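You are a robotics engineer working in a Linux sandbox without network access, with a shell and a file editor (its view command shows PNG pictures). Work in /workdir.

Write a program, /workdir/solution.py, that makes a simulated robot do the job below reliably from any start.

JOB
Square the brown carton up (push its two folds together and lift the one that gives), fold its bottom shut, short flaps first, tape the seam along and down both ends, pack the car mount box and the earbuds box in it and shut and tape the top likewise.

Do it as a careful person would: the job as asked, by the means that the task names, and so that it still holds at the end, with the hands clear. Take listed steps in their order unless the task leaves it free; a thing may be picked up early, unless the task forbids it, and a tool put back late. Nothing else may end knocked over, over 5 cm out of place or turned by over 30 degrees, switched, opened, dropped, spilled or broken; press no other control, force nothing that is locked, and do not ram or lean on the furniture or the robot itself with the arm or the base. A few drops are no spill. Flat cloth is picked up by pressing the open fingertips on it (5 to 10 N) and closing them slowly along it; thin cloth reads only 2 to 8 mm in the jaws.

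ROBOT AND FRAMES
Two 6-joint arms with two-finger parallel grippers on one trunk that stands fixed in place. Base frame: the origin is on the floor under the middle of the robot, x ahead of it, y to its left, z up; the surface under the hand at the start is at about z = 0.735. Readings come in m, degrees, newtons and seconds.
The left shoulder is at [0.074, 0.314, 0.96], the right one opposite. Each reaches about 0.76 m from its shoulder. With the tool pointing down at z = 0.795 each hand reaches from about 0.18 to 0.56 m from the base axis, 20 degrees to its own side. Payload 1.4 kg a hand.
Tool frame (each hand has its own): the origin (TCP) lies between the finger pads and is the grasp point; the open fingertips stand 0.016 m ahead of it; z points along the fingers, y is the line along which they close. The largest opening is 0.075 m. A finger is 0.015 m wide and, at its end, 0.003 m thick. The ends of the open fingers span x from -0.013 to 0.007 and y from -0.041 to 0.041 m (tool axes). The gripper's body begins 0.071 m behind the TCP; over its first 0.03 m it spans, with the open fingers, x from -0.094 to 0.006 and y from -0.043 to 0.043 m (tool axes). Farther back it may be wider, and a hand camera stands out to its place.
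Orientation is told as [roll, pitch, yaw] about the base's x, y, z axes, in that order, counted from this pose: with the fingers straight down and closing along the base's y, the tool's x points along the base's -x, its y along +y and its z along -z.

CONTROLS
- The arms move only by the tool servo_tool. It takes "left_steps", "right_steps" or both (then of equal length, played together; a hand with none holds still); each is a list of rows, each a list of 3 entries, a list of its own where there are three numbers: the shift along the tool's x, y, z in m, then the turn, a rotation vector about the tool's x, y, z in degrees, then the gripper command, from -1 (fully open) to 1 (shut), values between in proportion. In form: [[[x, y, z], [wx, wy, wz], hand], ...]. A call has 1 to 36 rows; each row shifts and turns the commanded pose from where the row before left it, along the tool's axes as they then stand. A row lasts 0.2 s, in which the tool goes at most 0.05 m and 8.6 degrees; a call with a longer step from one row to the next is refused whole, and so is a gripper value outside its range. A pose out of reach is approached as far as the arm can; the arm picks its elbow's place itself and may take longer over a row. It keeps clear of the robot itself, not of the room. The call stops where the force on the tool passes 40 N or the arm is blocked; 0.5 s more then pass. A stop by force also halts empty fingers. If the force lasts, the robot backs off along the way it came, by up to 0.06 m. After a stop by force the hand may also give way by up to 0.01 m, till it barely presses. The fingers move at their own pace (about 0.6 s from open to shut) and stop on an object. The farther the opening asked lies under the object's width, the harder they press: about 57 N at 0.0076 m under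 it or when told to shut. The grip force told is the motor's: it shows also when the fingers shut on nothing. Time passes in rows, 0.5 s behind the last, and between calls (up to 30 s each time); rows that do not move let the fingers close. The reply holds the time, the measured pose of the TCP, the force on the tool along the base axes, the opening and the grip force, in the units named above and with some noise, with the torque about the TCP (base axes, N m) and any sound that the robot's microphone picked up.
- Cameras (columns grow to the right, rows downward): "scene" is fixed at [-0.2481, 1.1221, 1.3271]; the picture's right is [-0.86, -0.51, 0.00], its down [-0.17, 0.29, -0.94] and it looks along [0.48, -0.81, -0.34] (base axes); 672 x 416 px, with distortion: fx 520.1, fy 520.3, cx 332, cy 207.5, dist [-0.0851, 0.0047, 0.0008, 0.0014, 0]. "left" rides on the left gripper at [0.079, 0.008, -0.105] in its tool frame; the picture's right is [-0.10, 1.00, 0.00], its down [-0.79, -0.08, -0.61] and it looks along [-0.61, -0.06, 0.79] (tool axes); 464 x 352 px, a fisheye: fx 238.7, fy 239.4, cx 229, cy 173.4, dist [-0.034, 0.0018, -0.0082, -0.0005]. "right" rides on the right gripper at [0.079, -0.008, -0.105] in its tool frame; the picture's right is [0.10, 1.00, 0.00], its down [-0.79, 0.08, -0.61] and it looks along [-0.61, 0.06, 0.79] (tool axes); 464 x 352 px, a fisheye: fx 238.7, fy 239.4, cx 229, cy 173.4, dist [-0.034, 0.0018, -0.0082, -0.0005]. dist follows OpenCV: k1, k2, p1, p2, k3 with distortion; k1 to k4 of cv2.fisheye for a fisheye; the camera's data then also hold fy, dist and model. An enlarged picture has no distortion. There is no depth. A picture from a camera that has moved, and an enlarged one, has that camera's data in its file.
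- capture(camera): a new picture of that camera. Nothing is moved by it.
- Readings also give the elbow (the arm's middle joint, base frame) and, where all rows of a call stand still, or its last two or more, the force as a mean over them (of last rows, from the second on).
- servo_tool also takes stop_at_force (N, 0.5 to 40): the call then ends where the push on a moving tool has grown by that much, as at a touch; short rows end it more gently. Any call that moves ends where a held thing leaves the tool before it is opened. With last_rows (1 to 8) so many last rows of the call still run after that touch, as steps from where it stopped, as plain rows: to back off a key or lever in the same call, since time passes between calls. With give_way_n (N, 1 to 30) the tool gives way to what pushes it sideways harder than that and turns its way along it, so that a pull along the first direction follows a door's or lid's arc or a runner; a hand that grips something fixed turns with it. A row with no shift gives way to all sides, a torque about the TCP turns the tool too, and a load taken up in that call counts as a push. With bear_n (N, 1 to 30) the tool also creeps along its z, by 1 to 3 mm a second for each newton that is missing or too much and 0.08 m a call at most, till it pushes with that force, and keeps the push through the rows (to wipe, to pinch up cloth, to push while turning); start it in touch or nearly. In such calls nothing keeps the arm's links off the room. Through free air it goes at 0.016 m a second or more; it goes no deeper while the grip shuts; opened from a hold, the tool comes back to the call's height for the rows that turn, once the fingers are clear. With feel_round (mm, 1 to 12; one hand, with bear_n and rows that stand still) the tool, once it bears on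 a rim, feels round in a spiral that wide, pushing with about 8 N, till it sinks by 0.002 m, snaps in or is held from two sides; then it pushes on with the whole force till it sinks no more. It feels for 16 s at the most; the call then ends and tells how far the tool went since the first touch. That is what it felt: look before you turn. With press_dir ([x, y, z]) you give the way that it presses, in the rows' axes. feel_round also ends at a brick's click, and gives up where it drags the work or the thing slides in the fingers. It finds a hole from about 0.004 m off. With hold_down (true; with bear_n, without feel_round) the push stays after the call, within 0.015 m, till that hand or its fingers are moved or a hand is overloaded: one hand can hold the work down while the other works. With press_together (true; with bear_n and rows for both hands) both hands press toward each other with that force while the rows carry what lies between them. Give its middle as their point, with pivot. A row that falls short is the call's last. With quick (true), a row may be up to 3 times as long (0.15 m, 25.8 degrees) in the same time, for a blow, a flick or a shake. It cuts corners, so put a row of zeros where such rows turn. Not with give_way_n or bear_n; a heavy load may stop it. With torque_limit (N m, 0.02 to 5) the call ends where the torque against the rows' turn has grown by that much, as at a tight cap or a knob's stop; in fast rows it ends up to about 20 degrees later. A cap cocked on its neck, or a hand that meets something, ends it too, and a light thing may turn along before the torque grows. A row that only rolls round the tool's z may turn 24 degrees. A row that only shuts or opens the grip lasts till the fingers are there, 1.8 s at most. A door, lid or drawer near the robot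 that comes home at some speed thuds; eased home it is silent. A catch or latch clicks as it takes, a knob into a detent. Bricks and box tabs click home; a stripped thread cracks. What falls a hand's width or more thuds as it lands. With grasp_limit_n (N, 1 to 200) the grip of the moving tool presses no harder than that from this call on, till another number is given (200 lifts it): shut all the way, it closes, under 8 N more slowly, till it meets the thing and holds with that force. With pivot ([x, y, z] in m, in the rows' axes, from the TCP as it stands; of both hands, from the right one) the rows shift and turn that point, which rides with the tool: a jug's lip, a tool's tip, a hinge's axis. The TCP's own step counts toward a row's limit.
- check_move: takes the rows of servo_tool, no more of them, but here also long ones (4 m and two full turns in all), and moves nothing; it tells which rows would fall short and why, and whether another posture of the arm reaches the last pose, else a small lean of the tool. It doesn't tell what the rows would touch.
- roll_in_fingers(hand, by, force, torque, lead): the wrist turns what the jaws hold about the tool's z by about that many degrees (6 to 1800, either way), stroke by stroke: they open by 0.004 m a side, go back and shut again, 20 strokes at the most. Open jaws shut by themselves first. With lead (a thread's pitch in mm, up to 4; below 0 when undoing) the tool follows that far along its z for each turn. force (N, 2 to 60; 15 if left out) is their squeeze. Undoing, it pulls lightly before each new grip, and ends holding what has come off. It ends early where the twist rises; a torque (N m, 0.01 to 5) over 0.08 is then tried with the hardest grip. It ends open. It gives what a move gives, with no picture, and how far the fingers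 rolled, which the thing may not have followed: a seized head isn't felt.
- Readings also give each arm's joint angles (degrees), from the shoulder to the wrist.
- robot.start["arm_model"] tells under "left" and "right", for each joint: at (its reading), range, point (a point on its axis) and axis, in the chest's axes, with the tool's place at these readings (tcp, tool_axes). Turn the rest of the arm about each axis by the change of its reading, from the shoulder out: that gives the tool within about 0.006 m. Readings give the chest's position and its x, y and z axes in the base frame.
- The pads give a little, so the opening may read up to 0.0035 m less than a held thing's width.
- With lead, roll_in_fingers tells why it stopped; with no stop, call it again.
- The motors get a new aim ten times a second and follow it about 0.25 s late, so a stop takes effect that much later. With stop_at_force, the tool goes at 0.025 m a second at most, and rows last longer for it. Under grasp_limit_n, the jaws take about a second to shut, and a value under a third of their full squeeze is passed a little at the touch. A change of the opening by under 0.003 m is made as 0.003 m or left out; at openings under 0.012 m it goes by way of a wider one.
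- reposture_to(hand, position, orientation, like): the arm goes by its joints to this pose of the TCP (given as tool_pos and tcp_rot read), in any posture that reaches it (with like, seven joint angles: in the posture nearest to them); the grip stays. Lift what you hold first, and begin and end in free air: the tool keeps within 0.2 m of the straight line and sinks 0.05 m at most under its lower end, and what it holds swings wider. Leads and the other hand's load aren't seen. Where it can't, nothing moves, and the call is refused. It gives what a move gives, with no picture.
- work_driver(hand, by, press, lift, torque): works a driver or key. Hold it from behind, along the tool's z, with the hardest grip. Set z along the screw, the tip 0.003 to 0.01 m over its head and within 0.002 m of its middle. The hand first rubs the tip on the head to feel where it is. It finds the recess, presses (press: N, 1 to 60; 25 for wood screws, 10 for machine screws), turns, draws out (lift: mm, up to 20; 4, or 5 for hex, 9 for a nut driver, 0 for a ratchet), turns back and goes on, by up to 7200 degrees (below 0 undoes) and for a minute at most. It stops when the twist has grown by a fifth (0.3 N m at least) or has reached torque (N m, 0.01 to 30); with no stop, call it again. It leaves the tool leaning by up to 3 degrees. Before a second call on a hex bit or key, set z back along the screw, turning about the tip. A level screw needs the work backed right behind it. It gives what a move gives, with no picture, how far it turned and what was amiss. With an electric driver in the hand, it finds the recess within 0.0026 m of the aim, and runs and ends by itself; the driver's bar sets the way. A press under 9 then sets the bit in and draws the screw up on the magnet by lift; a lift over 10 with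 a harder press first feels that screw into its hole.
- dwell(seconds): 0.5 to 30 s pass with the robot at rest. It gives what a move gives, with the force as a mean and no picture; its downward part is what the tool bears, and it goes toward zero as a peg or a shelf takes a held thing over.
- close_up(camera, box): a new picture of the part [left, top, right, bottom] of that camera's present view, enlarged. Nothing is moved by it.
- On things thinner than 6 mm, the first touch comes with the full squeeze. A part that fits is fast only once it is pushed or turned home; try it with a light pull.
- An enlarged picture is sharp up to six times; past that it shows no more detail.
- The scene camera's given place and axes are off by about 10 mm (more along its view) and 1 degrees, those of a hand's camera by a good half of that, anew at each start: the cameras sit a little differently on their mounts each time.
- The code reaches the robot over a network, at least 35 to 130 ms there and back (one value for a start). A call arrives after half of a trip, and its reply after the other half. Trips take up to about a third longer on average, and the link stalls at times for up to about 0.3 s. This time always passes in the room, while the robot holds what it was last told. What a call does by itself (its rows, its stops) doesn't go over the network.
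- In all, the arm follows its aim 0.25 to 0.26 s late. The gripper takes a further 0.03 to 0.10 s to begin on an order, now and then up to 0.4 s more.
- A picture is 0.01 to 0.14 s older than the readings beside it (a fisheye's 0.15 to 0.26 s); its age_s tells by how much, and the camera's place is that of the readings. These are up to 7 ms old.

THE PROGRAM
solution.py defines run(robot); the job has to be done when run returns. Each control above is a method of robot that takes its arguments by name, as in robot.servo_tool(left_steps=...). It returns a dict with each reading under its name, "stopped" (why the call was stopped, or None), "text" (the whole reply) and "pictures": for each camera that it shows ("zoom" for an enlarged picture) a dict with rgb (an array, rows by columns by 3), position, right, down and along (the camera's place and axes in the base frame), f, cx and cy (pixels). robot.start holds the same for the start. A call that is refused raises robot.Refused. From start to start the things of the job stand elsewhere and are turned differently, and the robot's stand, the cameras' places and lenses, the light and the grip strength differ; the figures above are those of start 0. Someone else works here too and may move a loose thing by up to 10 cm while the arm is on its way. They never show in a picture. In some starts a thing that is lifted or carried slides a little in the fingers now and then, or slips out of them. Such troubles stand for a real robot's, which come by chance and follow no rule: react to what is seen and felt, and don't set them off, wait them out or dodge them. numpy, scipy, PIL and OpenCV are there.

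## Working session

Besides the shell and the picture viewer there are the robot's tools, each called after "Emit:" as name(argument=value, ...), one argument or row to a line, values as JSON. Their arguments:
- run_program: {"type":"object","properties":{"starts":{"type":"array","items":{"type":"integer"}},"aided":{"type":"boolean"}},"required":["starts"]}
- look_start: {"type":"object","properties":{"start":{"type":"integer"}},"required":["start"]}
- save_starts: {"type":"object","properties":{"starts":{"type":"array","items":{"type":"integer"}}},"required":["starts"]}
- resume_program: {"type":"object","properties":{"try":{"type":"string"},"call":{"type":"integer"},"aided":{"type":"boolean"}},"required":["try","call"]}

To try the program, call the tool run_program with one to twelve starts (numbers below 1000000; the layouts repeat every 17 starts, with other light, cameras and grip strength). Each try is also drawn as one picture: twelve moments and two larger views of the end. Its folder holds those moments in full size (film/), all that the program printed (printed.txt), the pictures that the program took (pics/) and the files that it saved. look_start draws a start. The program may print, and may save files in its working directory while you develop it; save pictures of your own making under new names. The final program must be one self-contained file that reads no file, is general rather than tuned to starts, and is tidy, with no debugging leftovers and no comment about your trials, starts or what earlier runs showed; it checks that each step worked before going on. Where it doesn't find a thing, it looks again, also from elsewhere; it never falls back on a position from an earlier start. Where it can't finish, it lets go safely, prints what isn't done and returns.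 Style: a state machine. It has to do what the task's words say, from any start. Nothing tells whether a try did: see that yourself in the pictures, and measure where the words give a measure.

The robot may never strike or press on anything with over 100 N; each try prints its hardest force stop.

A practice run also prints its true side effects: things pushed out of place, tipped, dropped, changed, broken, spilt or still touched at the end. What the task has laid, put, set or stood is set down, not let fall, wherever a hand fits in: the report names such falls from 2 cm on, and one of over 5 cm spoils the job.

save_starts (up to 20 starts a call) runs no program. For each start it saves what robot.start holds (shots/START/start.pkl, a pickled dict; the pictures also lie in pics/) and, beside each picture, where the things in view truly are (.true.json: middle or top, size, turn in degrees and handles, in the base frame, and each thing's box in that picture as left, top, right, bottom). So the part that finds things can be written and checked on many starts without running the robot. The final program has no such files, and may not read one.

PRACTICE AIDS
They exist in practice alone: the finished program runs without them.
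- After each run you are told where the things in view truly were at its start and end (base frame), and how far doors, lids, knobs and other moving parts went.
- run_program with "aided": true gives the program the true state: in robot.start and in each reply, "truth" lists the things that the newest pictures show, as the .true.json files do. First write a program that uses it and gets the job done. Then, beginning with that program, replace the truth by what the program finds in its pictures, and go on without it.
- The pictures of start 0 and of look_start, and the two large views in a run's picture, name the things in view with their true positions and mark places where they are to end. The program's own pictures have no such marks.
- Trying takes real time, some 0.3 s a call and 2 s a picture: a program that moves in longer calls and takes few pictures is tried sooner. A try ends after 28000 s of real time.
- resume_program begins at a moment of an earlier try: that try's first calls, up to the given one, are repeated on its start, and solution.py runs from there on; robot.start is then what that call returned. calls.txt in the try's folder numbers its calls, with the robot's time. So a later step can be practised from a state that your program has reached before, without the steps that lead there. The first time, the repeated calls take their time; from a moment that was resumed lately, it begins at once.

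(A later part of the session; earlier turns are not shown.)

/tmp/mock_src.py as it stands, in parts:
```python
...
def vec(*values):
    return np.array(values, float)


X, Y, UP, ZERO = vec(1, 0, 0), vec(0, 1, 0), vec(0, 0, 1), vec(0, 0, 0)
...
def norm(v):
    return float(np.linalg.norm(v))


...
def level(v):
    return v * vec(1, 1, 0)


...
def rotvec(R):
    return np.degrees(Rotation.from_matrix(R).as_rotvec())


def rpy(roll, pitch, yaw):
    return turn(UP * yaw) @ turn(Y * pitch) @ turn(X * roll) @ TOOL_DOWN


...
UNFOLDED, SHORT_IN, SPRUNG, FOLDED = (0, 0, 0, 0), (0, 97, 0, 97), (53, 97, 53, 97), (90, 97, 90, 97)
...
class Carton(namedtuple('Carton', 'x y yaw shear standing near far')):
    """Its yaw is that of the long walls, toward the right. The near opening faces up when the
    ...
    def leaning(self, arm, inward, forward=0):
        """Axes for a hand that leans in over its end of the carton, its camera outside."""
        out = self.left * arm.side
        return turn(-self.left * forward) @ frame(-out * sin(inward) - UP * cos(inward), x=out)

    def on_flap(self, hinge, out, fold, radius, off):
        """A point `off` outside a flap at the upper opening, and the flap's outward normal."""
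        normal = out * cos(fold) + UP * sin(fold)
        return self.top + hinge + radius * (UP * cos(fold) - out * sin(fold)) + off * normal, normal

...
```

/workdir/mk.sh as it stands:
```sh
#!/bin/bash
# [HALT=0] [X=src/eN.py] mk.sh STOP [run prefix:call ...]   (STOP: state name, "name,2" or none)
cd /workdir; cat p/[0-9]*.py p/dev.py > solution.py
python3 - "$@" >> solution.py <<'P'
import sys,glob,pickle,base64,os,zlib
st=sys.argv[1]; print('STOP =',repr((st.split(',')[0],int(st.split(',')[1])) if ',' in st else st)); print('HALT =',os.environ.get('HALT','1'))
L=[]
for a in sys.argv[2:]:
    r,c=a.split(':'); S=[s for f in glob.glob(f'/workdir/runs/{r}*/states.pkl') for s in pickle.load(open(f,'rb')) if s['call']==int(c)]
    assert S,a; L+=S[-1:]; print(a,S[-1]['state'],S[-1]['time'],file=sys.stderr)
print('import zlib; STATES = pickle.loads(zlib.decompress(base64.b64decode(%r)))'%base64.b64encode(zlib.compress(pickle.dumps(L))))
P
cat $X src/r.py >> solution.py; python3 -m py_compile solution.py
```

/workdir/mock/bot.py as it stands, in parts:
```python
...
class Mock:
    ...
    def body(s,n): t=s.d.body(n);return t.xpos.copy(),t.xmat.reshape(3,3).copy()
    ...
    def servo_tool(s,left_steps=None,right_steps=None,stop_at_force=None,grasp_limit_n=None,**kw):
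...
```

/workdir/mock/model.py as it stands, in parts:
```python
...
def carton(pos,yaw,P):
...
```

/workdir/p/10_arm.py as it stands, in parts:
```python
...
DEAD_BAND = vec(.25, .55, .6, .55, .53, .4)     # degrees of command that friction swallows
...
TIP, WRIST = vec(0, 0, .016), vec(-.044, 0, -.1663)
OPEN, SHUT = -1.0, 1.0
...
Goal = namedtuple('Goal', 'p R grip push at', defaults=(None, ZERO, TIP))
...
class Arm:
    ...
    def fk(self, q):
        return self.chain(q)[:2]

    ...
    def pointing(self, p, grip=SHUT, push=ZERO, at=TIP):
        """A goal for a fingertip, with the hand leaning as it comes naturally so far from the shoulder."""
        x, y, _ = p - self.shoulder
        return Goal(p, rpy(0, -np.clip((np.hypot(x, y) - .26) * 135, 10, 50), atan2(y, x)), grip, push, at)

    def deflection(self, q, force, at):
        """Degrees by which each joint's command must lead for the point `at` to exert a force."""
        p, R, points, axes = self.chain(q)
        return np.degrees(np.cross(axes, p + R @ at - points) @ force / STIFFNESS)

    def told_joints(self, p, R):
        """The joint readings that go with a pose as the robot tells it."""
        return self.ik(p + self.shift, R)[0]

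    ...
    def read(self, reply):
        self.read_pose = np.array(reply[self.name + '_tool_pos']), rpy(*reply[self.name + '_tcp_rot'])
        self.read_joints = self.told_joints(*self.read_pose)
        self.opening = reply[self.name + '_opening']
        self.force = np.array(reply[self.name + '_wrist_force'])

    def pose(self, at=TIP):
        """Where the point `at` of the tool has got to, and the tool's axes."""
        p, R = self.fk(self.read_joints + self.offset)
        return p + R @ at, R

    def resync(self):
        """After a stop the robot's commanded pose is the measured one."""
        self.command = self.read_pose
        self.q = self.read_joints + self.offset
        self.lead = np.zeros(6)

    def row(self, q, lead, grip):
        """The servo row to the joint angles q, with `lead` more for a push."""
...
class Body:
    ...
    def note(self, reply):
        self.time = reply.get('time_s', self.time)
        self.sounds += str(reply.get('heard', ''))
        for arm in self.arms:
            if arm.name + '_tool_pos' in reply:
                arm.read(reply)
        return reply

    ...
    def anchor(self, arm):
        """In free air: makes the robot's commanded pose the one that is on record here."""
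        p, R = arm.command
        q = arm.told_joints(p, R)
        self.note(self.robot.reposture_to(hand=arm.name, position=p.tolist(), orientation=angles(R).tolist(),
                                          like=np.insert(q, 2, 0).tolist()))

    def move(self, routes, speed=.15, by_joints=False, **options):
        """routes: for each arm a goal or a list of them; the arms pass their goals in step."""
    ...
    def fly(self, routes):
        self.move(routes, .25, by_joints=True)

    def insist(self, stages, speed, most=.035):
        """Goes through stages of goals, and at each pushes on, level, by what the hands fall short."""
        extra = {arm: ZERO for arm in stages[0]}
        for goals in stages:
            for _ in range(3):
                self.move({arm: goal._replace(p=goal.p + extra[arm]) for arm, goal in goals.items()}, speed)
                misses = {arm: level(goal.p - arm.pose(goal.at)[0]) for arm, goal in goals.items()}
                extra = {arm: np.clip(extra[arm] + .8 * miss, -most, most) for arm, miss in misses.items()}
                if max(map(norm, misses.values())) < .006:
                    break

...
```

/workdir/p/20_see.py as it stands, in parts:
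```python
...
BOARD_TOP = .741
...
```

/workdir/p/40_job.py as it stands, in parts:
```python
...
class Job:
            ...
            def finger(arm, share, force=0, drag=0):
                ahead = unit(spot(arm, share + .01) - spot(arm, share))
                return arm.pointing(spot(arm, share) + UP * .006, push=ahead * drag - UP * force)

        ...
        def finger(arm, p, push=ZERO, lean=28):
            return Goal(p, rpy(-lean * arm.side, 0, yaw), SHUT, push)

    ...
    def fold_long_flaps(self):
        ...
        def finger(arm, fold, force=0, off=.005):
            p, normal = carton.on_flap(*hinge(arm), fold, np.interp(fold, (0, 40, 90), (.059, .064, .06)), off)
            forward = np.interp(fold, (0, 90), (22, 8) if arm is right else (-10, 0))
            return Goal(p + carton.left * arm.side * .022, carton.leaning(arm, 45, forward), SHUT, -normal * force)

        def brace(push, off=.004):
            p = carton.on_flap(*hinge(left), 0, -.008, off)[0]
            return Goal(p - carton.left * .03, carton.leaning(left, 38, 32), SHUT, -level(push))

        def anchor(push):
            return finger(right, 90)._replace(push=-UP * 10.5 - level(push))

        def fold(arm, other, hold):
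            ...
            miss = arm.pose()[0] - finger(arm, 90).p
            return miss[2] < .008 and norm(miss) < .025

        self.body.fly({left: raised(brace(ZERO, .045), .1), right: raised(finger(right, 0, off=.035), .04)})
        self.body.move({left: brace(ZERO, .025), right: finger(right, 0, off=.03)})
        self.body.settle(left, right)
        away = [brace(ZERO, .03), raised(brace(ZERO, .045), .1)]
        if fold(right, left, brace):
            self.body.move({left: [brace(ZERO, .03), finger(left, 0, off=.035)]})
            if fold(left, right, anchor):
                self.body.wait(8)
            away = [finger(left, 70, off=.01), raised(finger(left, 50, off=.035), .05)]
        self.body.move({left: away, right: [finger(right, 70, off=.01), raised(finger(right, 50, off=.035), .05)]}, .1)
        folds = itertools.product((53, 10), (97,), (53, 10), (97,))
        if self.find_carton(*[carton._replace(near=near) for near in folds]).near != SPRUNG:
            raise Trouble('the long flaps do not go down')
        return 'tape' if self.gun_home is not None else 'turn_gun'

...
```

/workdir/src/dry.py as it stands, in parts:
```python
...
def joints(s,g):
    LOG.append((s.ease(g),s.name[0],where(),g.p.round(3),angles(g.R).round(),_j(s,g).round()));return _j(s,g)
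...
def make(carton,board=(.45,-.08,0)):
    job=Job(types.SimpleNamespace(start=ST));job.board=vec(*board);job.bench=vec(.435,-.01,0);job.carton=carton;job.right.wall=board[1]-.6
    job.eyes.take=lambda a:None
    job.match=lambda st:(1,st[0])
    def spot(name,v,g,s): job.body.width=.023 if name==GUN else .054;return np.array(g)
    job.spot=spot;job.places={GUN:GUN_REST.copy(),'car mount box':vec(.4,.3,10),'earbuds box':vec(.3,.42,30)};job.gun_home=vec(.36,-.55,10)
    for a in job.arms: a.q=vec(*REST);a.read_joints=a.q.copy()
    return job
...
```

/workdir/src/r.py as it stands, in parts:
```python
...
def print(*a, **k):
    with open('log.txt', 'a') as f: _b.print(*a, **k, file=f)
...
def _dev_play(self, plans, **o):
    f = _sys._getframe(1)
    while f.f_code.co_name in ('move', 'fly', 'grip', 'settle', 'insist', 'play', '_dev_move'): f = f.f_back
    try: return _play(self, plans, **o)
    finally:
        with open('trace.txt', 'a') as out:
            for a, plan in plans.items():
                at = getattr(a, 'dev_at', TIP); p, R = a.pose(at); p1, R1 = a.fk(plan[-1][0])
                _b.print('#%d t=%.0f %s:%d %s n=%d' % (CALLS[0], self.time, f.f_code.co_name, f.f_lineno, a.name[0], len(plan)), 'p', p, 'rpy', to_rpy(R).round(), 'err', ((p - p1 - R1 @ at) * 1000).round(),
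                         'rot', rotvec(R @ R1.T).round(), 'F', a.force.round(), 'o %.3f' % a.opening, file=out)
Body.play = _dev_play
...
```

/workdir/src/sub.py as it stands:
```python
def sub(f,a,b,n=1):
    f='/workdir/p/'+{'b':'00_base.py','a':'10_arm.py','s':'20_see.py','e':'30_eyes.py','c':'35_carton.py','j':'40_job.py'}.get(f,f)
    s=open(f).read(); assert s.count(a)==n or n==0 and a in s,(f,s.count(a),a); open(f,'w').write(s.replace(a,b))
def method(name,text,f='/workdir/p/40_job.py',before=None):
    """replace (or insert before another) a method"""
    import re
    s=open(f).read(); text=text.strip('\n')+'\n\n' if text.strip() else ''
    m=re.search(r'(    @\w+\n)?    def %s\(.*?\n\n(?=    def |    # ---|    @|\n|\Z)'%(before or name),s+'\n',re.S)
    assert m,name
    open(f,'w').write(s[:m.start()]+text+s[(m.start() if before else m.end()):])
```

```bash
cd /workdir; cat runs/061_start3/log.txt | grep -v STOPPED; grep blocked runs/055_start*/log.txt | head -5
```

```text
!! reach right [ 0.43  -0.33   0.841] [-11. -44. 102.] [ -20.   35.   94.   67.   47. -123.] -5.4
!! reach right [ 0.43  -0.33   0.801] [-11. -44. 102.] [ -20.   39.   97.   60.   47. -123.] -5.4
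!! reach right [ 0.43  -0.33   0.761] [-11. -44. 102.] [ -20.   44.   99.   53.   47. -123.] -5.4
down 0.005 stopped stopped in row 18 (right hand): the force on the tool passed its limit at 40 N (the readings are from after the stop); the commanded pose is now the measured one lead mm [ -43.  -23. -199.] rot [-12.   5.   5.] F [ 1.8 -0.7  1.5]
down 0.015 stopped stopped in row 7 (right hand): the force on the tool passed its limit at 47 N (the readings are from after the stop); the commanded pose is now the measured one lead mm [ -71.  -10. -199.] rot [-12.  15.   4.] F [ 1.9 -1.4  5.1]
!! reach right [ 0.492 -0.32   0.752] [-30. -54. 109.] [ -21.   53.   93.   42.   31. -119.] -0.9
down 0.035 stopped stopped in row 4 (right hand): the force on the tool passed its limit at 40 N (the readings are from after the stop); the commanded pose is now the measured one lead mm [ -62.   -6. -193.] rot [-12.  12.   5.] F [ 0.4 -0.2  2.8]
ff slow None F [ 1.2 -2.2 36.2] leads [(17, 1), (19, 1), (22, 1), (25, 2), (28, 2), (31, 3), (34, 3), (36, 4), (39, 5), (42, 5), (45, 6), (48, 6), (51, 7), (54, 7), (57, 8), (60, 9), (63, 9), (66, 10), (69, 10), (72, 11), (74, 11), (77, 12), (80, 12), (83, 13), (86, 14), (89, 14)] q [ 0.  6.  3. -6. 14.  1.]
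ff fast None F [-0.2 -0.6 34.1] leads [(24, 2), (33, 4), (42, 5), (50, 7), (59, 8), (67, 10), (76, 12), (84, 13), (93, 15)] q [ 0.  6.  3. -6. 14.  1.]
ff 10 None F [-1.9 -1.4 21.2] leads [(20, 2), (27, 3), (33, 4), (39, 5), (44, 6)] q [ 0.  2.  1. -2.  5.  0.]
side fast None F [ 5.5 -0.8 20. ] leads [(60, 11), (80, 16)] q [-0.  3.  3.  5.  8.  2.]
side slow None F [-6.  -1.  12.4] leads [(57, 11), (44, 8), (33, 6), (26, 4), (20, 4), (20, 4), (24, 5), (29, 7), (34, 8), (41, 10), (48, 11), (55, 13)] q [  0.   2.  -1. -10.   3.  -1.]
side fast None F [ 6.4 -3.2 20.1] leads [(27, 5), (47, 7), (64, 11), (83, 16)] q [-0.  3.  3.  5.  8.  2.]
== fold_long_flaps t=264 call 140
runs/055_start12/log.txt:STOPPED 145.6 stopped in row 3 (right hand): the arm was blocked (hand on something outside); the commanded pose is now the measured one
runs/055_start12/log.txt:TROUBLE t=146 call 97 stopped in row 3 (right hand): the arm was blocked (hand on something outside); the commanded pose is now the measured one
runs/055_start7/log.txt:STOPPED 261.8 stopped in row 2 (right hand): the arm was blocked (forearm on something outside); the commanded pose is now the measured one
runs/055_start7/log.txt:TROUBLE t=262 call 131 stopped in row 2 (right hand): the arm was blocked (forearm on something outside); the commanded pose is now the measured one
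```

```bash
cd /workdir; python3 - <<'E'
exec(open('/workdir/src/dry.py').read())
job=make(Carton(.438,-.058,-86,92,True,SHORT_IN,UNFOLDED)); c=job.carton; r=job.right
def lead(push,tip,rp,tag):
    p,n=c.on_flap(c.away*.0765,c.away,90,.06,.005)
    g=Goal(p-c.left*.022,c.leaning(r,45,8),SHUT,vec(*push))
    q=r.joints(g); l=r.deflection(q,g.push,TIP); P,R=r.fk(q+l*1.05+np.sign(l)*DEAD_BAND)
    m=Goal(vec(*tip),rpy(*rp)); qm=r.joints(m); Pm,Rm=r.fk(qm)
    print(tag,'q',q.round(),'joint lead',(q+l-qm).round(),'mm',((P-Pm)*1000).round(),round(norm(P-Pm)*1000),'deg',round(norm(rotvec(R@Rm.T))))
lead((-5.7,0,-10.5),(.47,-.081,.92),(-16,-42,104),'060 before')
lead((-5.7,0,-10.5),(.491,-.074,.933),(-24,-43,111),'060 after')
lead((-4.9,0,-10.45),(.496,-.089,.932),(-23,-40,109),'059')
E
grep -B3 -A1 "^#97" runs/055_start12/trace.txt | cut -c1-170
```

```text
060 before q [ 18.  24.  92.  44.  48. -72.] joint lead [ 1.  4.  2. 16. -1.  1.] mm [-87. -22. -54.] 104 deg 25
060 after q [ 18.  24.  92.  44.  48. -72.] joint lead [ 1.  3.  4. 20.  1.  3.] mm [-107.  -28.  -66.] 129 deg 31
059 q [ 18.  24.  92.  44.  48. -72.] joint lead [ 2.  3.  5. 16. -1.  4.] mm [-106.  -14.  -65.] 125 deg 29
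#95 t=143 square:1121 r n=3 p [ 0.467 -0.296  0.844] rpy [-4. -8. -1.] err [  33. -141.    6.] rot [-26.  -7.  -3.] F [  2. -27.   5.] o 0.000
#96 t=144 square:1121 l n=3 p [0.438 0.049 0.742] rpy [-22.   2.   4.] err [ 4. 80. -7.] rot [13.  3.  3.] F [-5. 22. 16.] o 0.000
#96 t=144 square:1121 r n=3 p [ 0.474 -0.291  0.855] rpy [-6. -9. -1.] err [  40. -151.    9.] rot [-28.  -9.  -4.] F [  3. -29.   8.] o 0.000
#97 t=146 square:1121 l n=3 p [0.435 0.059 0.744] rpy [-18.   3.   4.] err [ 1. 96. -6.] rot [17.  3.  3.] F [1. 0. 0.] o 0.000
#97 t=146 square:1121 r n=3 p [ 0.479 -0.299  0.873] rpy [-12. -11.   1.] err [  45. -174.   18.] rot [-34. -11.  -3.] F [ 2. -1.  1.] o 0.000
```

```bash
cd /workdir; cat > /tmp/x1.py <<'E'

def experiment(job):
    b=job.body; r=job.right; carton=job.carton
    R=rpy(0,-50,0); p=vec(.56,-.33,BOARD_TOP)
    def again():
        b.move({r:Goal(p+UP*.02,R,SHUT)},.2); b.move({r:Goal(p,R,SHUT,-UP)},.05)
    b.fly({r:Goal(p+UP*.1,R,SHUT)})
    def ff(push,n,tag):
        q=r.q; l0=r.lead; l1=r.deflection(q,push,TIP); cmds=[]
        rows=[]
        for s in np.arange(1,n+1)/n: rows.append(r.row(q,l0+(l1-l0)*s,SHUT)); cmds.append(r.command)
        p0=r.read_pose; q0=r.read_joints
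        rep=b.note(b.robot.servo_tool(right_steps=rows))
        k=int(rep['stopped'].split('row ')[1].split()[0])-1 if rep['stopped'] else n-1
        print(tag,(rep['stopped'] or '')[:70],'F',r.force,'leads',[(round(norm(c[0]-p0[0])*1000),round(norm(rotvec(c[1]@p0[1].T)))) for c in cmds[max(0,k-1):k+1]],'q',(r.told_joints(*cmds[k])-q0).round(),'moved',(r.read_joints-q0).round())
        if rep['stopped']: r.resync()
        return rep['stopped']
    again(); ff(-UP*30,30,'ff slow')
    again(); ff(-UP*30,10,'ff fast')
    again(); ff(-UP*10,10,'10')
    for f in range(12,31,2):
        if ff(-UP*f,4,'step %d'%f): break
    again(); ff(-UP*10,10,'10')
    for f in range(13,31,3):
        if ff(-UP*f,1,'jump %d'%f): break
    b.move({r:Goal(p+UP*.05,R,SHUT)},.2)
E
X=/tmp/x1.py ./mk.sh spin 051_start3:117
```

```text
051_start3:117 fold_long_flaps 222.1
```

Emit:
resume_program(
  try="051_start3",
  call=117,
)

```text
start 3: the program crashed; ended at 227 s after 3 calls; force stops 1, the hardest at 40 N; side effects: parcel board is still touched; picture: runs/062_start3/film.png
truly, at the start (base frame, m): brown carton middle [0.328, -0.148, 0.743], turned -90.0 degrees; car mount box middle [0.257, 0.044, 0.765], turned -131.0 degrees; brown carton inside top [0.284, -0.148, 0.819], turned -90.0 degrees; earbuds box middle [0.46, 0.151, 0.757], turned 121.0 degrees; brown carton back wall middle [0.329, -0.298, 0.752], turned to 178.0 degrees (shut 90.0, open 0.0); packing board middle [0.378, -0.223, 0.738], turned -90.0 degrees; brown carton back bottom flap middle [0.24, -0.298, 0.752], turned to 0.0 degrees (shut 90.0, open 0.0); brown carton back top flap middle [0.417, -0.297, 0.752], turned to 0.0 degrees (shut 90.0, open 0.0); brown carton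 left wall middle [0.328, -0.113, 0.749], turned to 2.0 degrees (shut 90.0, open 0.0); brown carton front bottom flap middle [0.24, -0.148, 0.743], turned to 0.0 degrees (shut 90.0, open 0.0); brown carton front top flap middle [0.417, -0.148, 0.743], turned to 0.0 degrees (shut 90.0, open 0.0); brown carton left bottom flap middle [0.243, -0.113, 0.749], turned to 0.0 degrees (shut 90.0, open 0.0); brown carton left top flap middle [0.413, -0.112, 0.749], turned to 0.0 degrees (shut 90.0, open 0.0); short pink lead middle [0.419, 0.588, 0.737]; narrow pink plug middle [0.502, 0.569, 0.739], turned -90.0 degrees; short blue lead middle [0.419, 0.673, 0.737]
truly, at the end (base frame, m): brown carton middle [0.362, -0.061, 0.867], turned -86.0 degrees; car mount box middle [0.243, 0.14, 0.765], turned -30.0 degrees; brown carton inside top [0.438, -0.056, 0.912], turned -86.0 degrees; earbuds box middle [0.462, 0.219, 0.757], turned 86.0 degrees; brown carton right top flap middle [0.446, -0.17, 0.783], turned to 0.0 degrees (shut 90.0, open 0.0); brown carton front bottom flap middle [0.361, -0.061, 0.956], turned to -1.4 degrees (shut 90.0, open 0.0); packing board middle [0.379, -0.222, 0.738], turned -90.0 degrees; brown carton left bottom flap middle [0.432, 0.015, 0.914], turned to 91.1 degrees (shut 90.0, open 0.0); brown carton right wall middle [0.446, -0.17, 0.867], turned to 87.6 degrees (shut 90.0, open 0.0); brown carton left wall middle [0.432, 0.053, 0.867], turned to 87.6 degrees (shut 90.0, open 0.0); brown carton back bottom flap middle [0.516, -0.057, 0.956], turned to -1.4 degrees (shut 90.0, open 0.0); brown carton right bottom flap middle [0.445, -0.132, 0.913], turned to 91.6 degrees (shut 90.0, open 0.0); brown carton back top flap middle [0.514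, -0.057, 0.779], turned to 1.6 degrees (shut 90.0, open 0.0); red tape gun middle [0.373, -0.574, 0.77], turned 10.0 degrees; brown carton back wall middle [0.515, -0.057, 0.867], turned to 92.4 degrees (shut 90.0, open 0.0); brown carton left top flap middle [0.432, 0.053, 0.783], turned to -0.0 degrees (shut 90.0, open 0.0)
truly, parts that move: brown carton back wall turns from 90 (shut) to 0 (open) degrees: 178 at the start, 92.4 to 178 on the way, 92.4 at the end; brown carton back bottom flap turns from 90 (shut) to 0 (open) degrees: 0 at the start, -1.4 to 0 on the way, -1.4 at the end; brown carton back top flap turns from 90 (shut) to 0 (open) degrees: 0 at the start, 0 to 1.6 on the way, 1.6 at the end; brown carton left wall turns from 90 (shut) to 0 (open) degrees: 2 at the start, 2 to 87.6 on the way, 87.6 at the end; brown carton front bottom flap turns from 90 (shut) to 0 (open) degrees: 0 at the start, -1.4 to 0 on the way, -1.4 at the end; brown carton front top flap turns from 90 (shut) to 0 (open) degrees: 0 at the start, 0 to 1.6 on the way, 1.6 at the end; brown carton left bottom flap turns from 90 (shut) to 0 (open) degrees: 0 at the start, 0 to 91.1 on the way, 91.1 at the end; brown carton left top flap turns from 90 (shut) to 0 (open) degrees: 0 at the start, 0 to 0 on the way, -0 at the end
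Traceback (most recent call last):
  File "solution.py", line 1662, in run
    try: experiment(job)
         ~~~~~~~~~~^^^^^
  File "solution.py", line 1585, in experiment
    again(); ff(-UP*30,30,'ff slow')
    ~~~~~^^
  File "solution.py", line 1573, in again
    b.move({r:Goal(p+UP*.02,R,SHUT)},.2); b.move({r:Goal(p,R,SHUT,-UP)},.05)
                                          ~~~~~~^^^^^^^^^^^^^^^^^^^^^^^^^^^^
  File "solution.py", line 1686, in _dev_move
    return _move(self, routes, *a, **k)
  File "solution.py", line 305, in move
    self.play({arm: plan[1:] for arm, plan in plans.items()}, **options)
    ~~~~~~~~~^^^^^^^^^^^^^^^^^^^^^^^^^^^^^^^^^^^^^^^^^^^^^^^^^^^^^^^^^^^
  File "solution.py", line 1675, in _dev_play
    try: return _play(self, plans, **o)
                ~~~~~^^^^^^^^^^^^^^^^^^
  File "solution.py", line 281, in play
    raise Trouble(reply['stopped'] or 'a pose was out of reach')
<run_path>.Trouble: stopped in row 2 (right hand): the force on the tool passed its limit at 40 N (the readings are from after the stop); the commanded pose is now the measured one
```

```bash
cd /workdir; cat runs/062_start3/log.txt | grep -v STOPPED
```

```text
== fold_long_flaps t=227 call 120
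```

```bash
cd /workdir; sed -i 's/R=rpy(0,-50,0); p=vec(.56,-.33,BOARD_TOP)/R=rpy(0,-38,0); p=vec(.53,-.33,BOARD_TOP)/' /tmp/x1.py; X=/tmp/x1.py ./mk.sh spin 051_start3:117
```

```text
051_start3:117 fold_long_flaps 222.1
```

Emit:
resume_program(
  try="051_start3",
  call=117,
)

```text
start 3: the program ran to its end; ended at 264 s after 26 calls; force stops 0; side effects: none; picture: runs/063_start3/film.png
truly, at the start (base frame, m): brown carton middle [0.328, -0.148, 0.743], turned -90.0 degrees; car mount box middle [0.257, 0.044, 0.765], turned -131.0 degrees; brown carton inside top [0.284, -0.148, 0.819], turned -90.0 degrees; earbuds box middle [0.46, 0.151, 0.757], turned 121.0 degrees; brown carton back wall middle [0.329, -0.298, 0.752], turned to 178.0 degrees (shut 90.0, open 0.0); packing board middle [0.378, -0.223, 0.738], turned -90.0 degrees; brown carton back bottom flap middle [0.24, -0.298, 0.752], turned to 0.0 degrees (shut 90.0, open 0.0); brown carton back top flap middle [0.417, -0.297, 0.752], turned to 0.0 degrees (shut 90.0, open 0.0); brown carton left wall middle [0.328, -0.113, 0.749], turned to 2.0 degrees (shut 90.0, open 0.0); brown carton front bottom flap middle [0.24, -0.148, 0.743], turned to 0.0 degrees (shut 90.0, open 0.0); brown carton front top flap middle [0.417, -0.148, 0.743], turned to 0.0 degrees (shut 90.0, open 0.0); brown carton left bottom flap middle [0.243, -0.113, 0.749], turned to 0.0 degrees (shut 90.0, open 0.0); brown carton left top flap middle [0.413, -0.112, 0.749], turned to 0.0 degrees (shut 90.0, open 0.0); short pink lead middle [0.419, 0.588, 0.737]; narrow pink plug middle [0.502, 0.569, 0.739], turned -90.0 degrees; short blue lead middle [0.419, 0.673, 0.737]
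truly, at the end (base frame, m): brown carton middle [0.362, -0.061, 0.867], turned -86.0 degrees; car mount box middle [0.243, 0.14, 0.765], turned -30.0 degrees; brown carton inside top [0.438, -0.056, 0.912], turned -86.0 degrees; earbuds box middle [0.462, 0.219, 0.757], turned 86.0 degrees; brown carton right top flap middle [0.446, -0.17, 0.783], turned to 0.0 degrees (shut 90.0, open 0.0); packing board middle [0.379, -0.223, 0.738], turned -90.0 degrees; brown carton right wall middle [0.446, -0.17, 0.867], turned to 87.6 degrees (shut 90.0, open 0.0); brown carton front bottom flap middle [0.361, -0.061, 0.956], turned to -1.4 degrees (shut 90.0, open 0.0); brown carton left bottom flap middle [0.432, 0.015, 0.914], turned to 91.0 degrees (shut 90.0, open 0.0); brown carton left wall middle [0.432, 0.053, 0.867], turned to 87.6 degrees (shut 90.0, open 0.0); brown carton right bottom flap middle [0.445, -0.132, 0.913], turned to 91.6 degrees (shut 90.0, open 0.0); brown carton back bottom flap middle [0.516, -0.057, 0.956], turned to -1.4 degrees (shut 90.0, open 0.0); red tape gun middle [0.373, -0.574, 0.77], turned 10.0 degrees; brown carton back top flap middle [0.514, -0.057, 0.779], turned to 1.5 degrees (shut 90.0, open 0.0); brown carton back wall middle [0.515, -0.057, 0.867], turned to 92.4 degrees (shut 90.0, open 0.0); brown carton front top flap middle [0.363, -0.061, 0.779], turned to 1.6 degrees (shut 90.0, open 0.0)
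truly, parts that move: brown carton back wall turns from 90 (shut) to 0 (open) degrees: 178 at the start, 92.4 to 178 on the way, 92.4 at the end; brown carton back bottom flap turns from 90 (shut) to 0 (open) degrees: 0 at the start, -1.4 to 0 on the way, -1.4 at the end; brown carton back top flap turns from 90 (shut) to 0 (open) degrees: 0 at the start, 0 to 1.6 on the way, 1.5 at the end; brown carton left wall turns from 90 (shut) to 0 (open) degrees: 2 at the start, 2 to 87.6 on the way, 87.6 at the end; brown carton front bottom flap turns from 90 (shut) to 0 (open) degrees: 0 at the start, -1.4 to 0 on the way, -1.4 at the end; brown carton front top flap turns from 90 (shut) to 0 (open) degrees: 0 at the start, 0 to 1.6 on the way, 1.6 at the end; brown carton left bottom flap turns from 90 (shut) to 0 (open) degrees: 0 at the start, 0 to 91.1 on the way, 91 at the end; brown carton left top flap turns from 90 (shut) to 0 (open) degrees: 0 at the start, 0 to 0 on the way, -0 at the end
```

```bash
cd /workdir; cat runs/063_start3/log.txt | grep -v STOPPED
```

```text
ff slow stopped in row 30 (right hand): the arm was blocked (hand on something F [-1.4  0.4  2.4] leads [(215, 38), (221, 40)] q [-0. 12.  7. 20.  1.  0.] moved [-0. -0.  1. -2. -0. -0.]
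ff fast stopped in row 10 (right hand): the arm was blocked (hand on something F [-1.8 -0.5  2.4] leads [(193, 33), (212, 37)] q [-0. 12.  7. 17.  1. -0.] moved [-0. -0.  1. -2. -0.  0.]
10  F [-5.6  0.8 25.1] leads [(70, 10), (76, 11)] q [-0.  6.  2.  2.  0. -0.] moved [-0.  0.  0.  0.  0. -0.]
step 12  F [-4.6  1.7 26.7] leads [(83, 12), (87, 13)] q [ 0.  7.  3.  4.  0. -0.] moved [ 0.  0.  0. -0.  0.  0.]
step 14  F [-6.3  1.4 27.3] leads [(96, 15), (100, 16)] q [ 0.  7.  3.  5.  0. -0.] moved [-0.  1. -0.  0. -0. -0.]
step 16  F [-5.2  1.  27.5] leads [(104, 17), (108, 17)] q [ 0.  7.  3.  7.  1. -0.] moved [ 0.  0.  0.  0.  0. -0.]
step 18  F [-4.6  0.9 30.3] leads [(115, 19), (118, 19)] q [ 0.  8.  3.  8.  1. -0.] moved [-0.  0.  0.  0. -0. -0.]
step 20  F [-4.6  1.  31.5] leads [(128, 21), (131, 22)] q [ 0.  9.  4.  9.  1. -0.] moved [0. 0. 0. 0. 0. 0.]
step 22  F [-2.1  1.3 33.5] leads [(141, 24), (144, 24)] q [ 0.  9.  4. 11.  1. -0.] moved [-0. -0.  0. -0. -0. -0.]
step 24 stopped in row 4 (right hand): the arm was blocked (hand on something  F [-1.1  0.3  2.7] leads [(153, 26), (157, 27)] q [ 0. 10.  5. 12.  1. -0.] moved [ 0. -1. -0. -2. -0.  0.]
10  F [-7.1  0.4 22.5] leads [(74, 11), (80, 12)] q [ 0.  6.  3.  4.  0. -0.] moved [-0.  0.  0.  0.  0. -0.]
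jump 13  F [-3.7  0.1 25.1] leads [(98, 15)] q [ 0.  6.  3.  6.  0. -0.] moved [ 0. -0.  0.  0.  0.  0.]
jump 16  F [-4.2  1.3 26.1] leads [(117, 19)] q [ 0.  7.  4.  8.  0. -0.] moved [-0.  1.  0.  0. -0. -0.]
jump 19  F [-6.1  0.3 31.1] leads [(132, 22)] q [ 0.  8.  4. 10.  1. -0.] moved [ 0.  0.  0. -0.  0.  0.]
jump 22  F [-2.4 -0.5 33.2] leads [(148, 26)] q [-0.  9.  5. 12.  1. -0.] moved [-0.  0.  0. -0. -0. -0.]
jump 25 stopped in row 1 (right hand): the arm was blocked (hand on something  F [-1.2 -0.4  1.4] leads [(168, 29)] q [ 0. 10.  5. 15.  1. -0.] moved [ 0. -1.  0. -2. -0.  0.]
== fold_long_flaps t=264 call 143
```

```bash
cd /workdir; cat > /tmp/ed.py <<'E'
exec(open('/workdir/src/sub.py').read())
sub('a',"""                misses = {arm: level(goal.p - arm.pose(goal.at)[0]) for arm, goal in goals.items()}
                extra""","""                misses = {arm: level(goal.p - arm.pose(goal.at)[0]) for arm, goal in goals.items()}
                misses = {arm: miss * (miss @ goals[arm].push >= 0) for arm, miss in misses.items()}
                extra""")
sub('a',"np.clip((np.hypot(x, y) - .26) * 135, 10, 50)","np.clip((np.hypot(x, y) - .26) * 135, 10, 43 + 100 * np.clip(p[2] - .75, 0, .07))")
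sub('j',"""        def anchor(push):
            return finger(right, 90)._replace(push=-UP * 10.5 - level(push))
""","""        def anchor(push):
            return Goal(pinned, carton.leaning(right, 36), SHUT, -UP * 8.5 - level(push) * .75)
""")
sub('j',"""            self.body.move({left: [brace(ZERO, .03), finger(left, 0, off=.035)]})
""","""            pinned = right.pose()[0]
            self.body.move({left: [brace(ZERO, .03), finger(left, 0, off=.035)], right: anchor(ZERO)})
""")
sub('j',"(22, 8) if arm is right","(22, 4) if arm is right")
E
python3 /tmp/ed.py
python3 - <<'E'
s=open('/workdir/src/r.py').read()
s=s.replace("""'F', a.force.round(), 'o %.3f' % a.opening, file=out)""","""'F', a.force.round(), 'o %.3f' % a.opening, 'L%d/%d' % (norm(a.command[0] - a.read_pose[0]) * 1000, norm(rotvec(a.command[1] @ a.read_pose[1].T))), file=out)""")
open('/workdir/src/r.py','w').write(s)
E
./mk.sh spin 051_start3:117 051_start7:98 055_start0:84 055_start7:96 056_start12:128
```

```text
051_start3:117 fold_long_flaps 222.1
051_start7:98 fold_long_flaps 195.9
055_start0:84 fold_long_flaps 175.1
055_start7:96 fold_long_flaps 195.1
056_start12:128 fold_long_flaps 240.9
```

Emit:
resume_program(
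  try="051_start3",
  call=117,
  aided=true,
)

```text
start 3: the program ran to its end; ended at 367 s after 91 calls; force stops 0; side effects: none; picture: runs/064_start3/film.png
truly, at the start (base frame, m): brown carton middle [0.328, -0.148, 0.743], turned -90.0 degrees; car mount box middle [0.257, 0.044, 0.765], turned -131.0 degrees; brown carton inside top [0.284, -0.148, 0.819], turned -90.0 degrees; earbuds box middle [0.46, 0.151, 0.757], turned 121.0 degrees; brown carton back wall middle [0.329, -0.298, 0.752], turned to 178.0 degrees (shut 90.0, open 0.0); packing board middle [0.378, -0.223, 0.738], turned -90.0 degrees; brown carton back bottom flap middle [0.24, -0.298, 0.752], turned to 0.0 degrees (shut 90.0, open 0.0); brown carton back top flap middle [0.417, -0.297, 0.752], turned to 0.0 degrees (shut 90.0, open 0.0); brown carton left wall middle [0.328, -0.113, 0.749], turned to 2.0 degrees (shut 90.0, open 0.0); brown carton front bottom flap middle [0.24, -0.148, 0.743], turned to 0.0 degrees (shut 90.0, open 0.0); brown carton front top flap middle [0.417, -0.148, 0.743], turned to 0.0 degrees (shut 90.0, open 0.0); brown carton left bottom flap middle [0.243, -0.113, 0.749], turned to 0.0 degrees (shut 90.0, open 0.0); brown carton left top flap middle [0.413, -0.112, 0.749], turned to 0.0 degrees (shut 90.0, open 0.0); short pink lead middle [0.419, 0.588, 0.737]; narrow pink plug middle [0.502, 0.569, 0.739], turned -90.0 degrees; short blue lead middle [0.419, 0.673, 0.737]
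truly, at the end (base frame, m): brown carton middle [0.384, 0.187, 0.867], turned -98.0 degrees; car mount box middle [0.243, 0.14, 0.765], turned -30.0 degrees; brown carton inside top [0.46, 0.176, 0.912], turned -98.0 degrees; earbuds box middle [0.477, 0.315, 0.751], turned 79.0 degrees; brown carton front bottom flap middle [0.413, 0.182, 0.942], turned to 51.4 degrees (shut 90.0, open 0.0); brown carton right bottom flap middle [0.45, 0.099, 0.913], turned to 91.2 degrees (shut 90.0, open 0.0); brown carton right wall middle [0.443, 0.062, 0.867], turned to 87.4 degrees (shut 90.0, open 0.0); brown carton back bottom flap middle [0.505, 0.163, 0.942], turned to 51.0 degrees (shut 90.0, open 0.0); brown carton left bottom flap middle [0.468, 0.246, 0.914], turned to 90.7 degrees (shut 90.0, open 0.0); packing board middle [0.379, -0.222, 0.738], turned -90.0 degrees; brown carton right top flap middle [0.443, 0.062, 0.783], turned to 0.0 degrees (shut 90.0, open 0.0); red tape gun middle [0.426, -0.356, 0.77], turned 56.0 degrees; brown carton back wall middle [0.535, 0.158, 0.867], turned to 92.6 degrees (shut 90.0, open 0.0); brown carton front top flap middle [0.384, 0.187, 0.779], turned to 0.6 degrees (shut 90.0, open 0.0); brown carton left wall middle [0.475, 0.283, 0.867], turned to 87.4 degrees (shut 90.0, open 0.0); brown carton back top flap middle [0.534, 0.159, 0.779], turned to 1.0 degrees (shut 90.0, open 0.0)
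truly, parts that move: brown carton back wall turns from 90 (shut) to 0 (open) degrees: 178 at the start, 92.1 to 178 on the way, 92.6 at the end; brown carton back bottom flap turns from 90 (shut) to 0 (open) degrees: 0 at the start, -1.4 to 90.4 on the way, 51 at the end; brown carton back top flap turns from 90 (shut) to 0 (open) degrees: 0 at the start, 0 to 6 on the way, 1 at the end; brown carton left wall turns from 90 (shut) to 0 (open) degrees: 2 at the start, 2 to 87.9 on the way, 87.4 at the end; brown carton front bottom flap turns from 90 (shut) to 0 (open) degrees: 0 at the start, -1.4 to 90.4 on the way, 51.4 at the end; brown carton front top flap turns from 90 (shut) to 0 (open) degrees: 0 at the start, -1.3 to 4.3 on the way, 0.6 at the end; brown carton left bottom flap turns from 90 (shut) to 0 (open) degrees: 0 at the start, 0 to 91.1 on the way, 90.7 at the end; brown carton left top flap turns from 90 (shut) to 0 (open) degrees: 0 at the start, 0 to 1.4 on the way, 1.4 at the end
```

```bash
cd /workdir; cat runs/064_start3/log.txt; cat runs/064_start3/trace.txt | cut -c1-170 | grep -v "find_carton\|rest:\|pick:\|put:\|let_go\|shift"
```

```text
== fold_long_flaps t=222 call 117
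  see #137 q=0.70 (0.438 -0.060 yaw -88 sh 92 UP (53, 97, 53, 97)) 4.0s TRUE [ 0.44  -0.061  0.867] yaw -88 top [-0.  0. -1.] wall 88 {'kb': 53, 'kt': 2, 'fb': 53, 'ft': 2, 'lb': 91, 'rb': 92}
== turn_gun t=255 call 137
  spot #140 tape gun [ 0.289 -0.607 10.446] ([0.284, -0.607, 0.77], 10.0)
  spot #142 tape gun [ 0.294 -0.605 10.663] ([0.284, -0.607, 0.77], 10.0)
== tape t=285 call 155
  see #159 q=0.80 (0.436 -0.059 yaw -88 sh 92 UP (90, 97, 90, 97)) 0.5s TRUE [ 0.44  -0.061  0.867] yaw -88 top [-0. -0. -1.] wall 88 {'kb': 90, 'kt': 2, 'fb': 90, 'ft': 2, 'lb': 91, 'rb': 92}
  spot #162 tape gun [ 0.387 -0.443 54.91 ] ([0.385, -0.448, 0.77], 55.0)
  spot #164 tape gun [ 0.389 -0.441 55.396] ([0.385, -0.448, 0.77], 55.0)
HEARD 315.3 rip
HEARD 316.4 rip
HEARD 321.5 snap
  see #202 q=0.00 (0.436 -0.059 yaw -88 sh 92 UP (90, 97, 90, 97)) 1.0s TRUE [0.459 0.173 0.867] yaw -98 top [ 0. -0. -1.] wall 87 {'kb': 51, 'kt': 1, 'fb': 51, 'lb': 91, 'rb': 91}
  see #205 q=0.00 (0.436 -0.059 yaw -88 sh 92 UP (90, 97, 90, 97)) 0.9s TRUE [0.459 0.173 0.867] yaw -98 top [ 0. -0. -1.] wall 87 {'kb': 51, 'kt': 1, 'fb': 51, 'lb': 91, 'rb': 91}
  see #208 q=0.00 (0.436 -0.059 yaw -88 sh 92 UP (90, 97, 90, 97)) 0.9s TRUE [0.459 0.173 0.867] yaw -98 top [ 0. -0. -1.] wall 87 {'kb': 51, 'kt': 1, 'fb': 51, 'lb': 91, 'rb': 91}
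TROUBLE t=367 call 208 the carton is not seen as it should stand
#118 t=224 fold_long_flaps:1268 l n=7 p [ 0.32  -0.099  1.013] rpy [  39.  -32. -109.] err [ 0. -2.  3.] rot [-0. -0.  0.] F [-2.  4. -1.] o 0.000 L5/0
#118 t=224 fold_long_flaps:1268 r n=7 p [ 0.554 -0.072  1.017] rpy [-30. -41. 115.] err [ 3. -0. -0.] rot [ 0. -0.  0.] F [-2.  0. -0.] o 0.000 L1/0
#119 t=226 fold_long_flaps:1269 l n=4 p [ 0.341 -0.098  0.913] rpy [  39.  -32. -109.] err [ 2. -3.  3.] rot [-0. -0. -0.] F [0. 1. 1.] o 0.000 L7/0
#119 t=226 fold_long_flaps:1269 r n=4 p [ 0.547 -0.074  0.977] rpy [-30. -41. 115.] err [ 1. -2. -0.] rot [ 0. -0.  0.] F [7. 1. 2.] o 0.000 L9/1
#120 t=227 fold_long_flaps:1270 l n=1 p [ 0.34  -0.096  0.909] rpy [  39.  -32. -109.] err [ 1. -1. -1.] rot [-0. -0. -0.] F [-2.  3.  1.] o 0.000 L6/0
#120 t=227 fold_long_flaps:1270 r n=1 p [ 0.547 -0.072  0.977] rpy [-30. -41. 115.] err [ 0.  0. -0.] rot [ 0. -0.  0.] F [4. 1. 1.] o 0.000 L10/1
#121 t=228 fold:1262 r n=3 p [ 0.523 -0.072  0.983] rpy [-32. -41. 116.] err [2. 3. 6.] rot [ 1. -1.  0.] F [8. 1. 3.] o 0.000 L11/2
#121 t=228 fold:1262 l n=3 p [ 0.36  -0.097  0.911] rpy [  39.  -32. -109.] err [ 0. -3.  1.] rot [-0. -0.  0.] F [-4.  6. -1.] o 0.000 L9/0
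#122 t=229 fold:1263 r n=2 p [ 0.492 -0.077  0.975] rpy [-22. -43. 109.] err [-10.  -1.  -3.] rot [0. 3. 0.] F [10.  1.  4.] o 0.000 L41/9
#122 t=229 fold:1263 l n=2 p [ 0.364 -0.094  0.912] rpy [  40.  -31. -108.] err [ 4. -0.  2.] rot [-0. -1.  1.] F [-8.  3.  0.] o 0.000 L37/7
#123 t=230 fold:1263 r n=2 p [ 0.484 -0.079  0.972] rpy [-20. -42. 108.] err [ 1. -2. -0.] rot [-1. -0. -0.] F [12.  2.  4.] o 0.000 L53/12
#123 t=230 fold:1263 l n=2 p [ 0.362 -0.095  0.911] rpy [  39.  -31. -108.] err [ 2. -1.  1.] rot [-0. -1.  0.] F [-6.  2.  2.] o 0.000 L27/4
#124 t=231 fold:1263 r n=3 p [ 0.479 -0.079  0.965] rpy [-20. -43. 108.] err [11. -3.  6.] rot [-0. -3. -1.] F [ 4. -0.  5.] o 0.000 L56/13
#124 t=231 fold:1263 l n=3 p [ 0.36  -0.096  0.911] rpy [  39.  -31. -108.] err [-0. -2.  1.] rot [ 0. -0.  0.] F [-3.  3.  1.] o 0.000 L17/3
#125 t=232 fold:1263 r n=1 p [ 0.472 -0.08   0.96 ] rpy [-20. -43. 107.] err [13. -4.  1.] rot [-1. -3. -1.] F [ 9. -1.  4.] o 0.000 L53/12
#125 t=232 fold:1263 l n=1 p [ 0.36  -0.096  0.911] rpy [  39.  -31. -109.] err [-1. -4.  1.] rot [-0. -0. -0.] F [-4. -1.  2.] o 0.000 L19/3
#126 t=234 fold:1264 l n=4 p [ 0.356 -0.098  0.91 ] rpy [  38.  -32. -109.] err [-4. -4. -0.] rot [-0.  0. -0.] F [ 2. -1.  2.] o 0.000 L8/1
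#126 t=234 fold:1264 r n=4 p [ 0.471 -0.084  0.922] rpy [-10. -42. 101.] err [15. -5. -1.] rot [-2. -4. -1.] F [-4. -0.  8.] o 0.000 L51/10
#127 t=236 fold_long_flaps:1274 l n=8 p [ 0.326 -0.046  0.976] rpy [-14. -44. -76.] err [ 0. -1. -1.] rot [-0. -0.  0.] F [-4.  2. -2.] o 0.000 L1/0
#127 t=236 fold_long_flaps:1274 r n=8 p [ 0.473 -0.081  0.921] rpy [ -1. -36.  95.] err [ 1.  2. -0.] rot [ 0. -1.  1.] F [-4. -1.  8.] o 0.000 L42/8
#128 t=237 fold:1262 l n=3 p [ 0.358 -0.044  0.979] rpy [-13. -44. -77.] err [ 2. -2.  2.] rot [-0. -1.  0.] F [-6.  2. -3.] o 0.000 L7/0
#128 t=237 fold:1262 r n=3 p [ 0.472 -0.081  0.921] rpy [  0. -36.  94.] err [ 1.  3. -0.] rot [0. 0. 0.] F [-0. -1. 10.] o 0.000 L45/9
#129 t=238 fold:1263 l n=2 p [ 0.381 -0.042  0.974] rpy [ -8. -45. -80.] err [ 7. -1. -4.] rot [ 0. -2.  1.] F [-11.   3.  -0.] o 0.000 L40/7
#129 t=238 fold:1263 r n=2 p [ 0.47  -0.081  0.921] rpy [  1. -36.  94.] err [-2.  3. -0.] rot [0. 1. 0.] F [ 8. -0. 13.] o 0.000 L66/15
#130 t=239 fold:1263 l n=2 p [ 0.39  -0.041  0.972] rpy [ -9. -45. -80.] err [-3. -2. -0.] rot [-0.  0. -0.] F [-11.   1.   2.] o 0.000 L42/7
#130 t=239 fold:1263 r n=2 p [ 0.475 -0.081  0.921] rpy [ -1. -36.  95.] err [ 3.  3. -1.] rot [ 0. -1.  0.] F [ 3. -1.  8.] o 0.000 L60/13
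#131 t=240 fold:1263 l n=3 p [ 0.405 -0.04   0.959] rpy [ -7. -45. -82.] err [-6. -3.  0.] rot [-0.  1. -1.] F [-6.  0.  6.] o 0.000 L44/7
#131 t=240 fold:1263 r n=3 p [ 0.476 -0.083  0.922] rpy [ -2. -36.  96.] err [7. 3. 0.] rot [ 0. -2.  0.] F [2. 2. 6.] o 0.000 L47/10
#132 t=242 fold:1264 l n=4 p [ 0.413 -0.038  0.919] rpy [ -2. -44. -85.] err [-7. -1. -4.] rot [ 1.  1. -0.] F [ 1.  1. 14.] o 0.000 L64/10
#132 t=242 fold:1264 r n=4 p [ 0.479 -0.081  0.921] rpy [ -2. -36.  95.] err [ 7.  2. -0.] rot [-0. -1.  0.] F [ 1.  1. 10.] o 0.000 L41/7
#134 t=253 fold_long_flaps:1278 l n=7 p [ 0.385 -0.042  1.035] rpy [ -6. -45. -82.] err [-1. -2. -0.] rot [-0. -0. -0.] F [ 1. -0. -2.] o 0.000 L12/0
#134 t=253 fold_long_flaps:1278 r n=7 p [ 0.491 -0.073  1.033] rpy [-17. -44. 106.] err [ 0.  3. -2.] rot [-0. -0.  0.] F [-8. -1. -4.] o 0.000 L5/0
#156 t=287 tape:1302 l n=4 p [0.436 0.013 1.012] rpy [  0. -38. -89.] err [ 0. -2. -2.] rot [-0. -0. -0.] F [-6.  2. -3.] o 0.070 L3/0
#157 t=289 tape:1303 l n=10 p [ 0.43  -0.008  0.917] rpy [ -1. -36. -88.] err [-6.  2. -5.] rot [2. 1. 0.] F [-3.  2. 17.] o 0.044 L85/16
#169 t=308 tape:1308 r n=4 p [ 0.39  -0.44   0.871] rpy [   1.   25. -124.] err [1. 1. 1.] rot [-0. -1.  0.] F [-2.  2. -6.] o 0.022 L29/5
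#170 t=312 run_strip:1341 r n=16 p [ 0.441 -0.267  0.928] rpy [ 67. -40. -54.] err [ 1.  3. -2.] rot [-0.  0.  0.] F [ 4. -3. -3.] o 0.022 L23/4
#171 t=313 roll:1336 r n=3 p [ 0.444 -0.219  0.874] rpy [ 65. -42. -53.] err [ 1.  3. -1.] rot [ 0.  0. -0.] F [ 2. -2. -3.] o 0.022 L25/4
#172 t=314 roll:1336 r n=2 p [ 0.442 -0.198  0.872] rpy [ 65. -42. -53.] err [ 1.  2. -0.] rot [0. 0. 0.] F [ 4. -3. -4.] o 0.022 L25/5
#173 t=315 roll:1336 r n=2 p [ 0.438 -0.184  0.872] rpy [ 65. -42. -52.] err [-3.  1. -0.] rot [1. 1. 0.] F [ 1. -9. -2.] o 0.022 L40/9
#174 t=316 roll:1336 r n=2 p [ 0.443 -0.184  0.885] rpy [ 65. -42. -52.] err [ 0.  0. -5.] rot [0. 0. 0.] F [ 1. -5. -7.] o 0.022 L45/9
#175 t=317 roll:1336 r n=2 p [ 0.443 -0.184  0.906] rpy [ 65. -42. -53.] err [ 1.  1. -4.] rot [-0.  0.  0.] F [-1. -4. -8.] o 0.022 L44/9
#176 t=318 roll:1336 r n=1 p [ 0.442 -0.184  0.916] rpy [ 65. -42. -53.] err [ 1.  1. -4.] rot [-0.  0.  0.] F [-0. -5. -8.] o 0.022 L44/9
#177 t=319 roll:1336 r n=2 p [ 0.439 -0.185  0.919] rpy [ 58. -47. -48.] err [-1. -4. -9.] rot [-1.  1. -0.] F [ 2. -2. -4.] o 0.022 L33/5
#178 t=320 roll:1336 r n=2 p [ 0.438 -0.185  0.913] rpy [ 47. -53. -40.] err [ -3. -12. -19.] rot [-2.  2. -1.] F [-1. -1. -7.] o 0.022 L38/6
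#179 t=322 roll:1336 r n=2 p [ 0.409 -0.184  0.885] rpy [ 27. -54. -23.] err [-34. -26. -47.] rot [-5.  8. -1.] F [-2. -2. -7.] o 0.022 L34/6
#180 t=323 roll:1336 r n=4 p [ 0.421 -0.18   0.872] rpy [  9. -56. -10.] err [-40. -61. -60.] rot [-10.   9.  -3.] F [-5. -7. -7.] o 0.022 L46/9
#181 t=324 roll:1336 r n=4 p [ 0.423 -0.178  0.865] rpy [ -0. -56.  -3.] err [-39. -96. -66.] rot [-15.   9.  -5.] F [-4. -8. -8.] o 0.022 L57/14
#182 t=326 roll:1336 r n=3 p [ 0.415 -0.175  0.859] rpy [ -8. -55.   3.] err [ -45. -124.  -73.] rot [-19.  10.  -5.] F [-3. -9. -6.] o 0.022 L70/17
#183 t=328 run_strip:1352 l n=6 p [ 0.435 -0.012  0.987] rpy [  1. -39. -88.] err [ 1. -3.  5.] rot [-0. -1.  0.] F [-7.  4. -3.] o 0.045 L4/1
#184 t=331 run_strip:1353 l n=15 p [0.318 0.393 0.973] rpy [ 0. -5. 20.] err [-0. -1. -1.] rot [ 0.  0. -0.] F [-0. -1.  0.] o 0.045 L5/0
#185 t=333 roll:1336 r n=3 p [ 0.415 -0.06   0.873] rpy [ 12. -55.  -9.] err [-45. -43. -59.] rot [-8.  9.  1.] F [-2. -4. -7.] o 0.022 L37/7
#186 t=334 roll:1336 r n=4 p [ 0.419 -0.025  0.873] rpy [ 11. -56.  -8.] err [-39. -48. -59.] rot [-9.  8.  1.] F [-4. -4. -6.] o 0.022 L34/7
#187 t=335 roll:1336 r n=3 p [0.418 0.002 0.871] rpy [ 10. -56.  -7.] err [-38. -51. -61.] rot [-10.   8.   1.] F [-5. -6. -7.] o 0.022 L35/7
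#188 t=336 roll:1336 r n=2 p [0.419 0.024 0.871] rpy [ 10. -57.  -6.] err [-36. -52. -61.] rot [-10.   7.   1.] F [-2. -4. -6.] o 0.022 L34/6
#189 t=339 run_strip:1361 r n=10 p [ 0.436 -0.173  0.987] rpy [ 59. -48. -48.] err [-5.  0. -3.] rot [-0.  0.  0.] F [-3.  2. -7.] o 0.022 L31/5
#190 t=340 run_strip:1362 r n=4 p [ 0.435 -0.268  0.93 ] rpy [ 67. -40. -54.] err [-5.  2. -0.] rot [-0.  0. -0.] F [-3.  3. -4.] o 0.022 L18/4
#191 t=344 lay_gun_down:1365 r n=16 p [ 0.392 -0.44   0.867] rpy [   1.   25. -125.] err [ 2. -0. -3.] rot [-0. -0. -0.] F [-4.  2. -4.] o 0.022 L17/3
```

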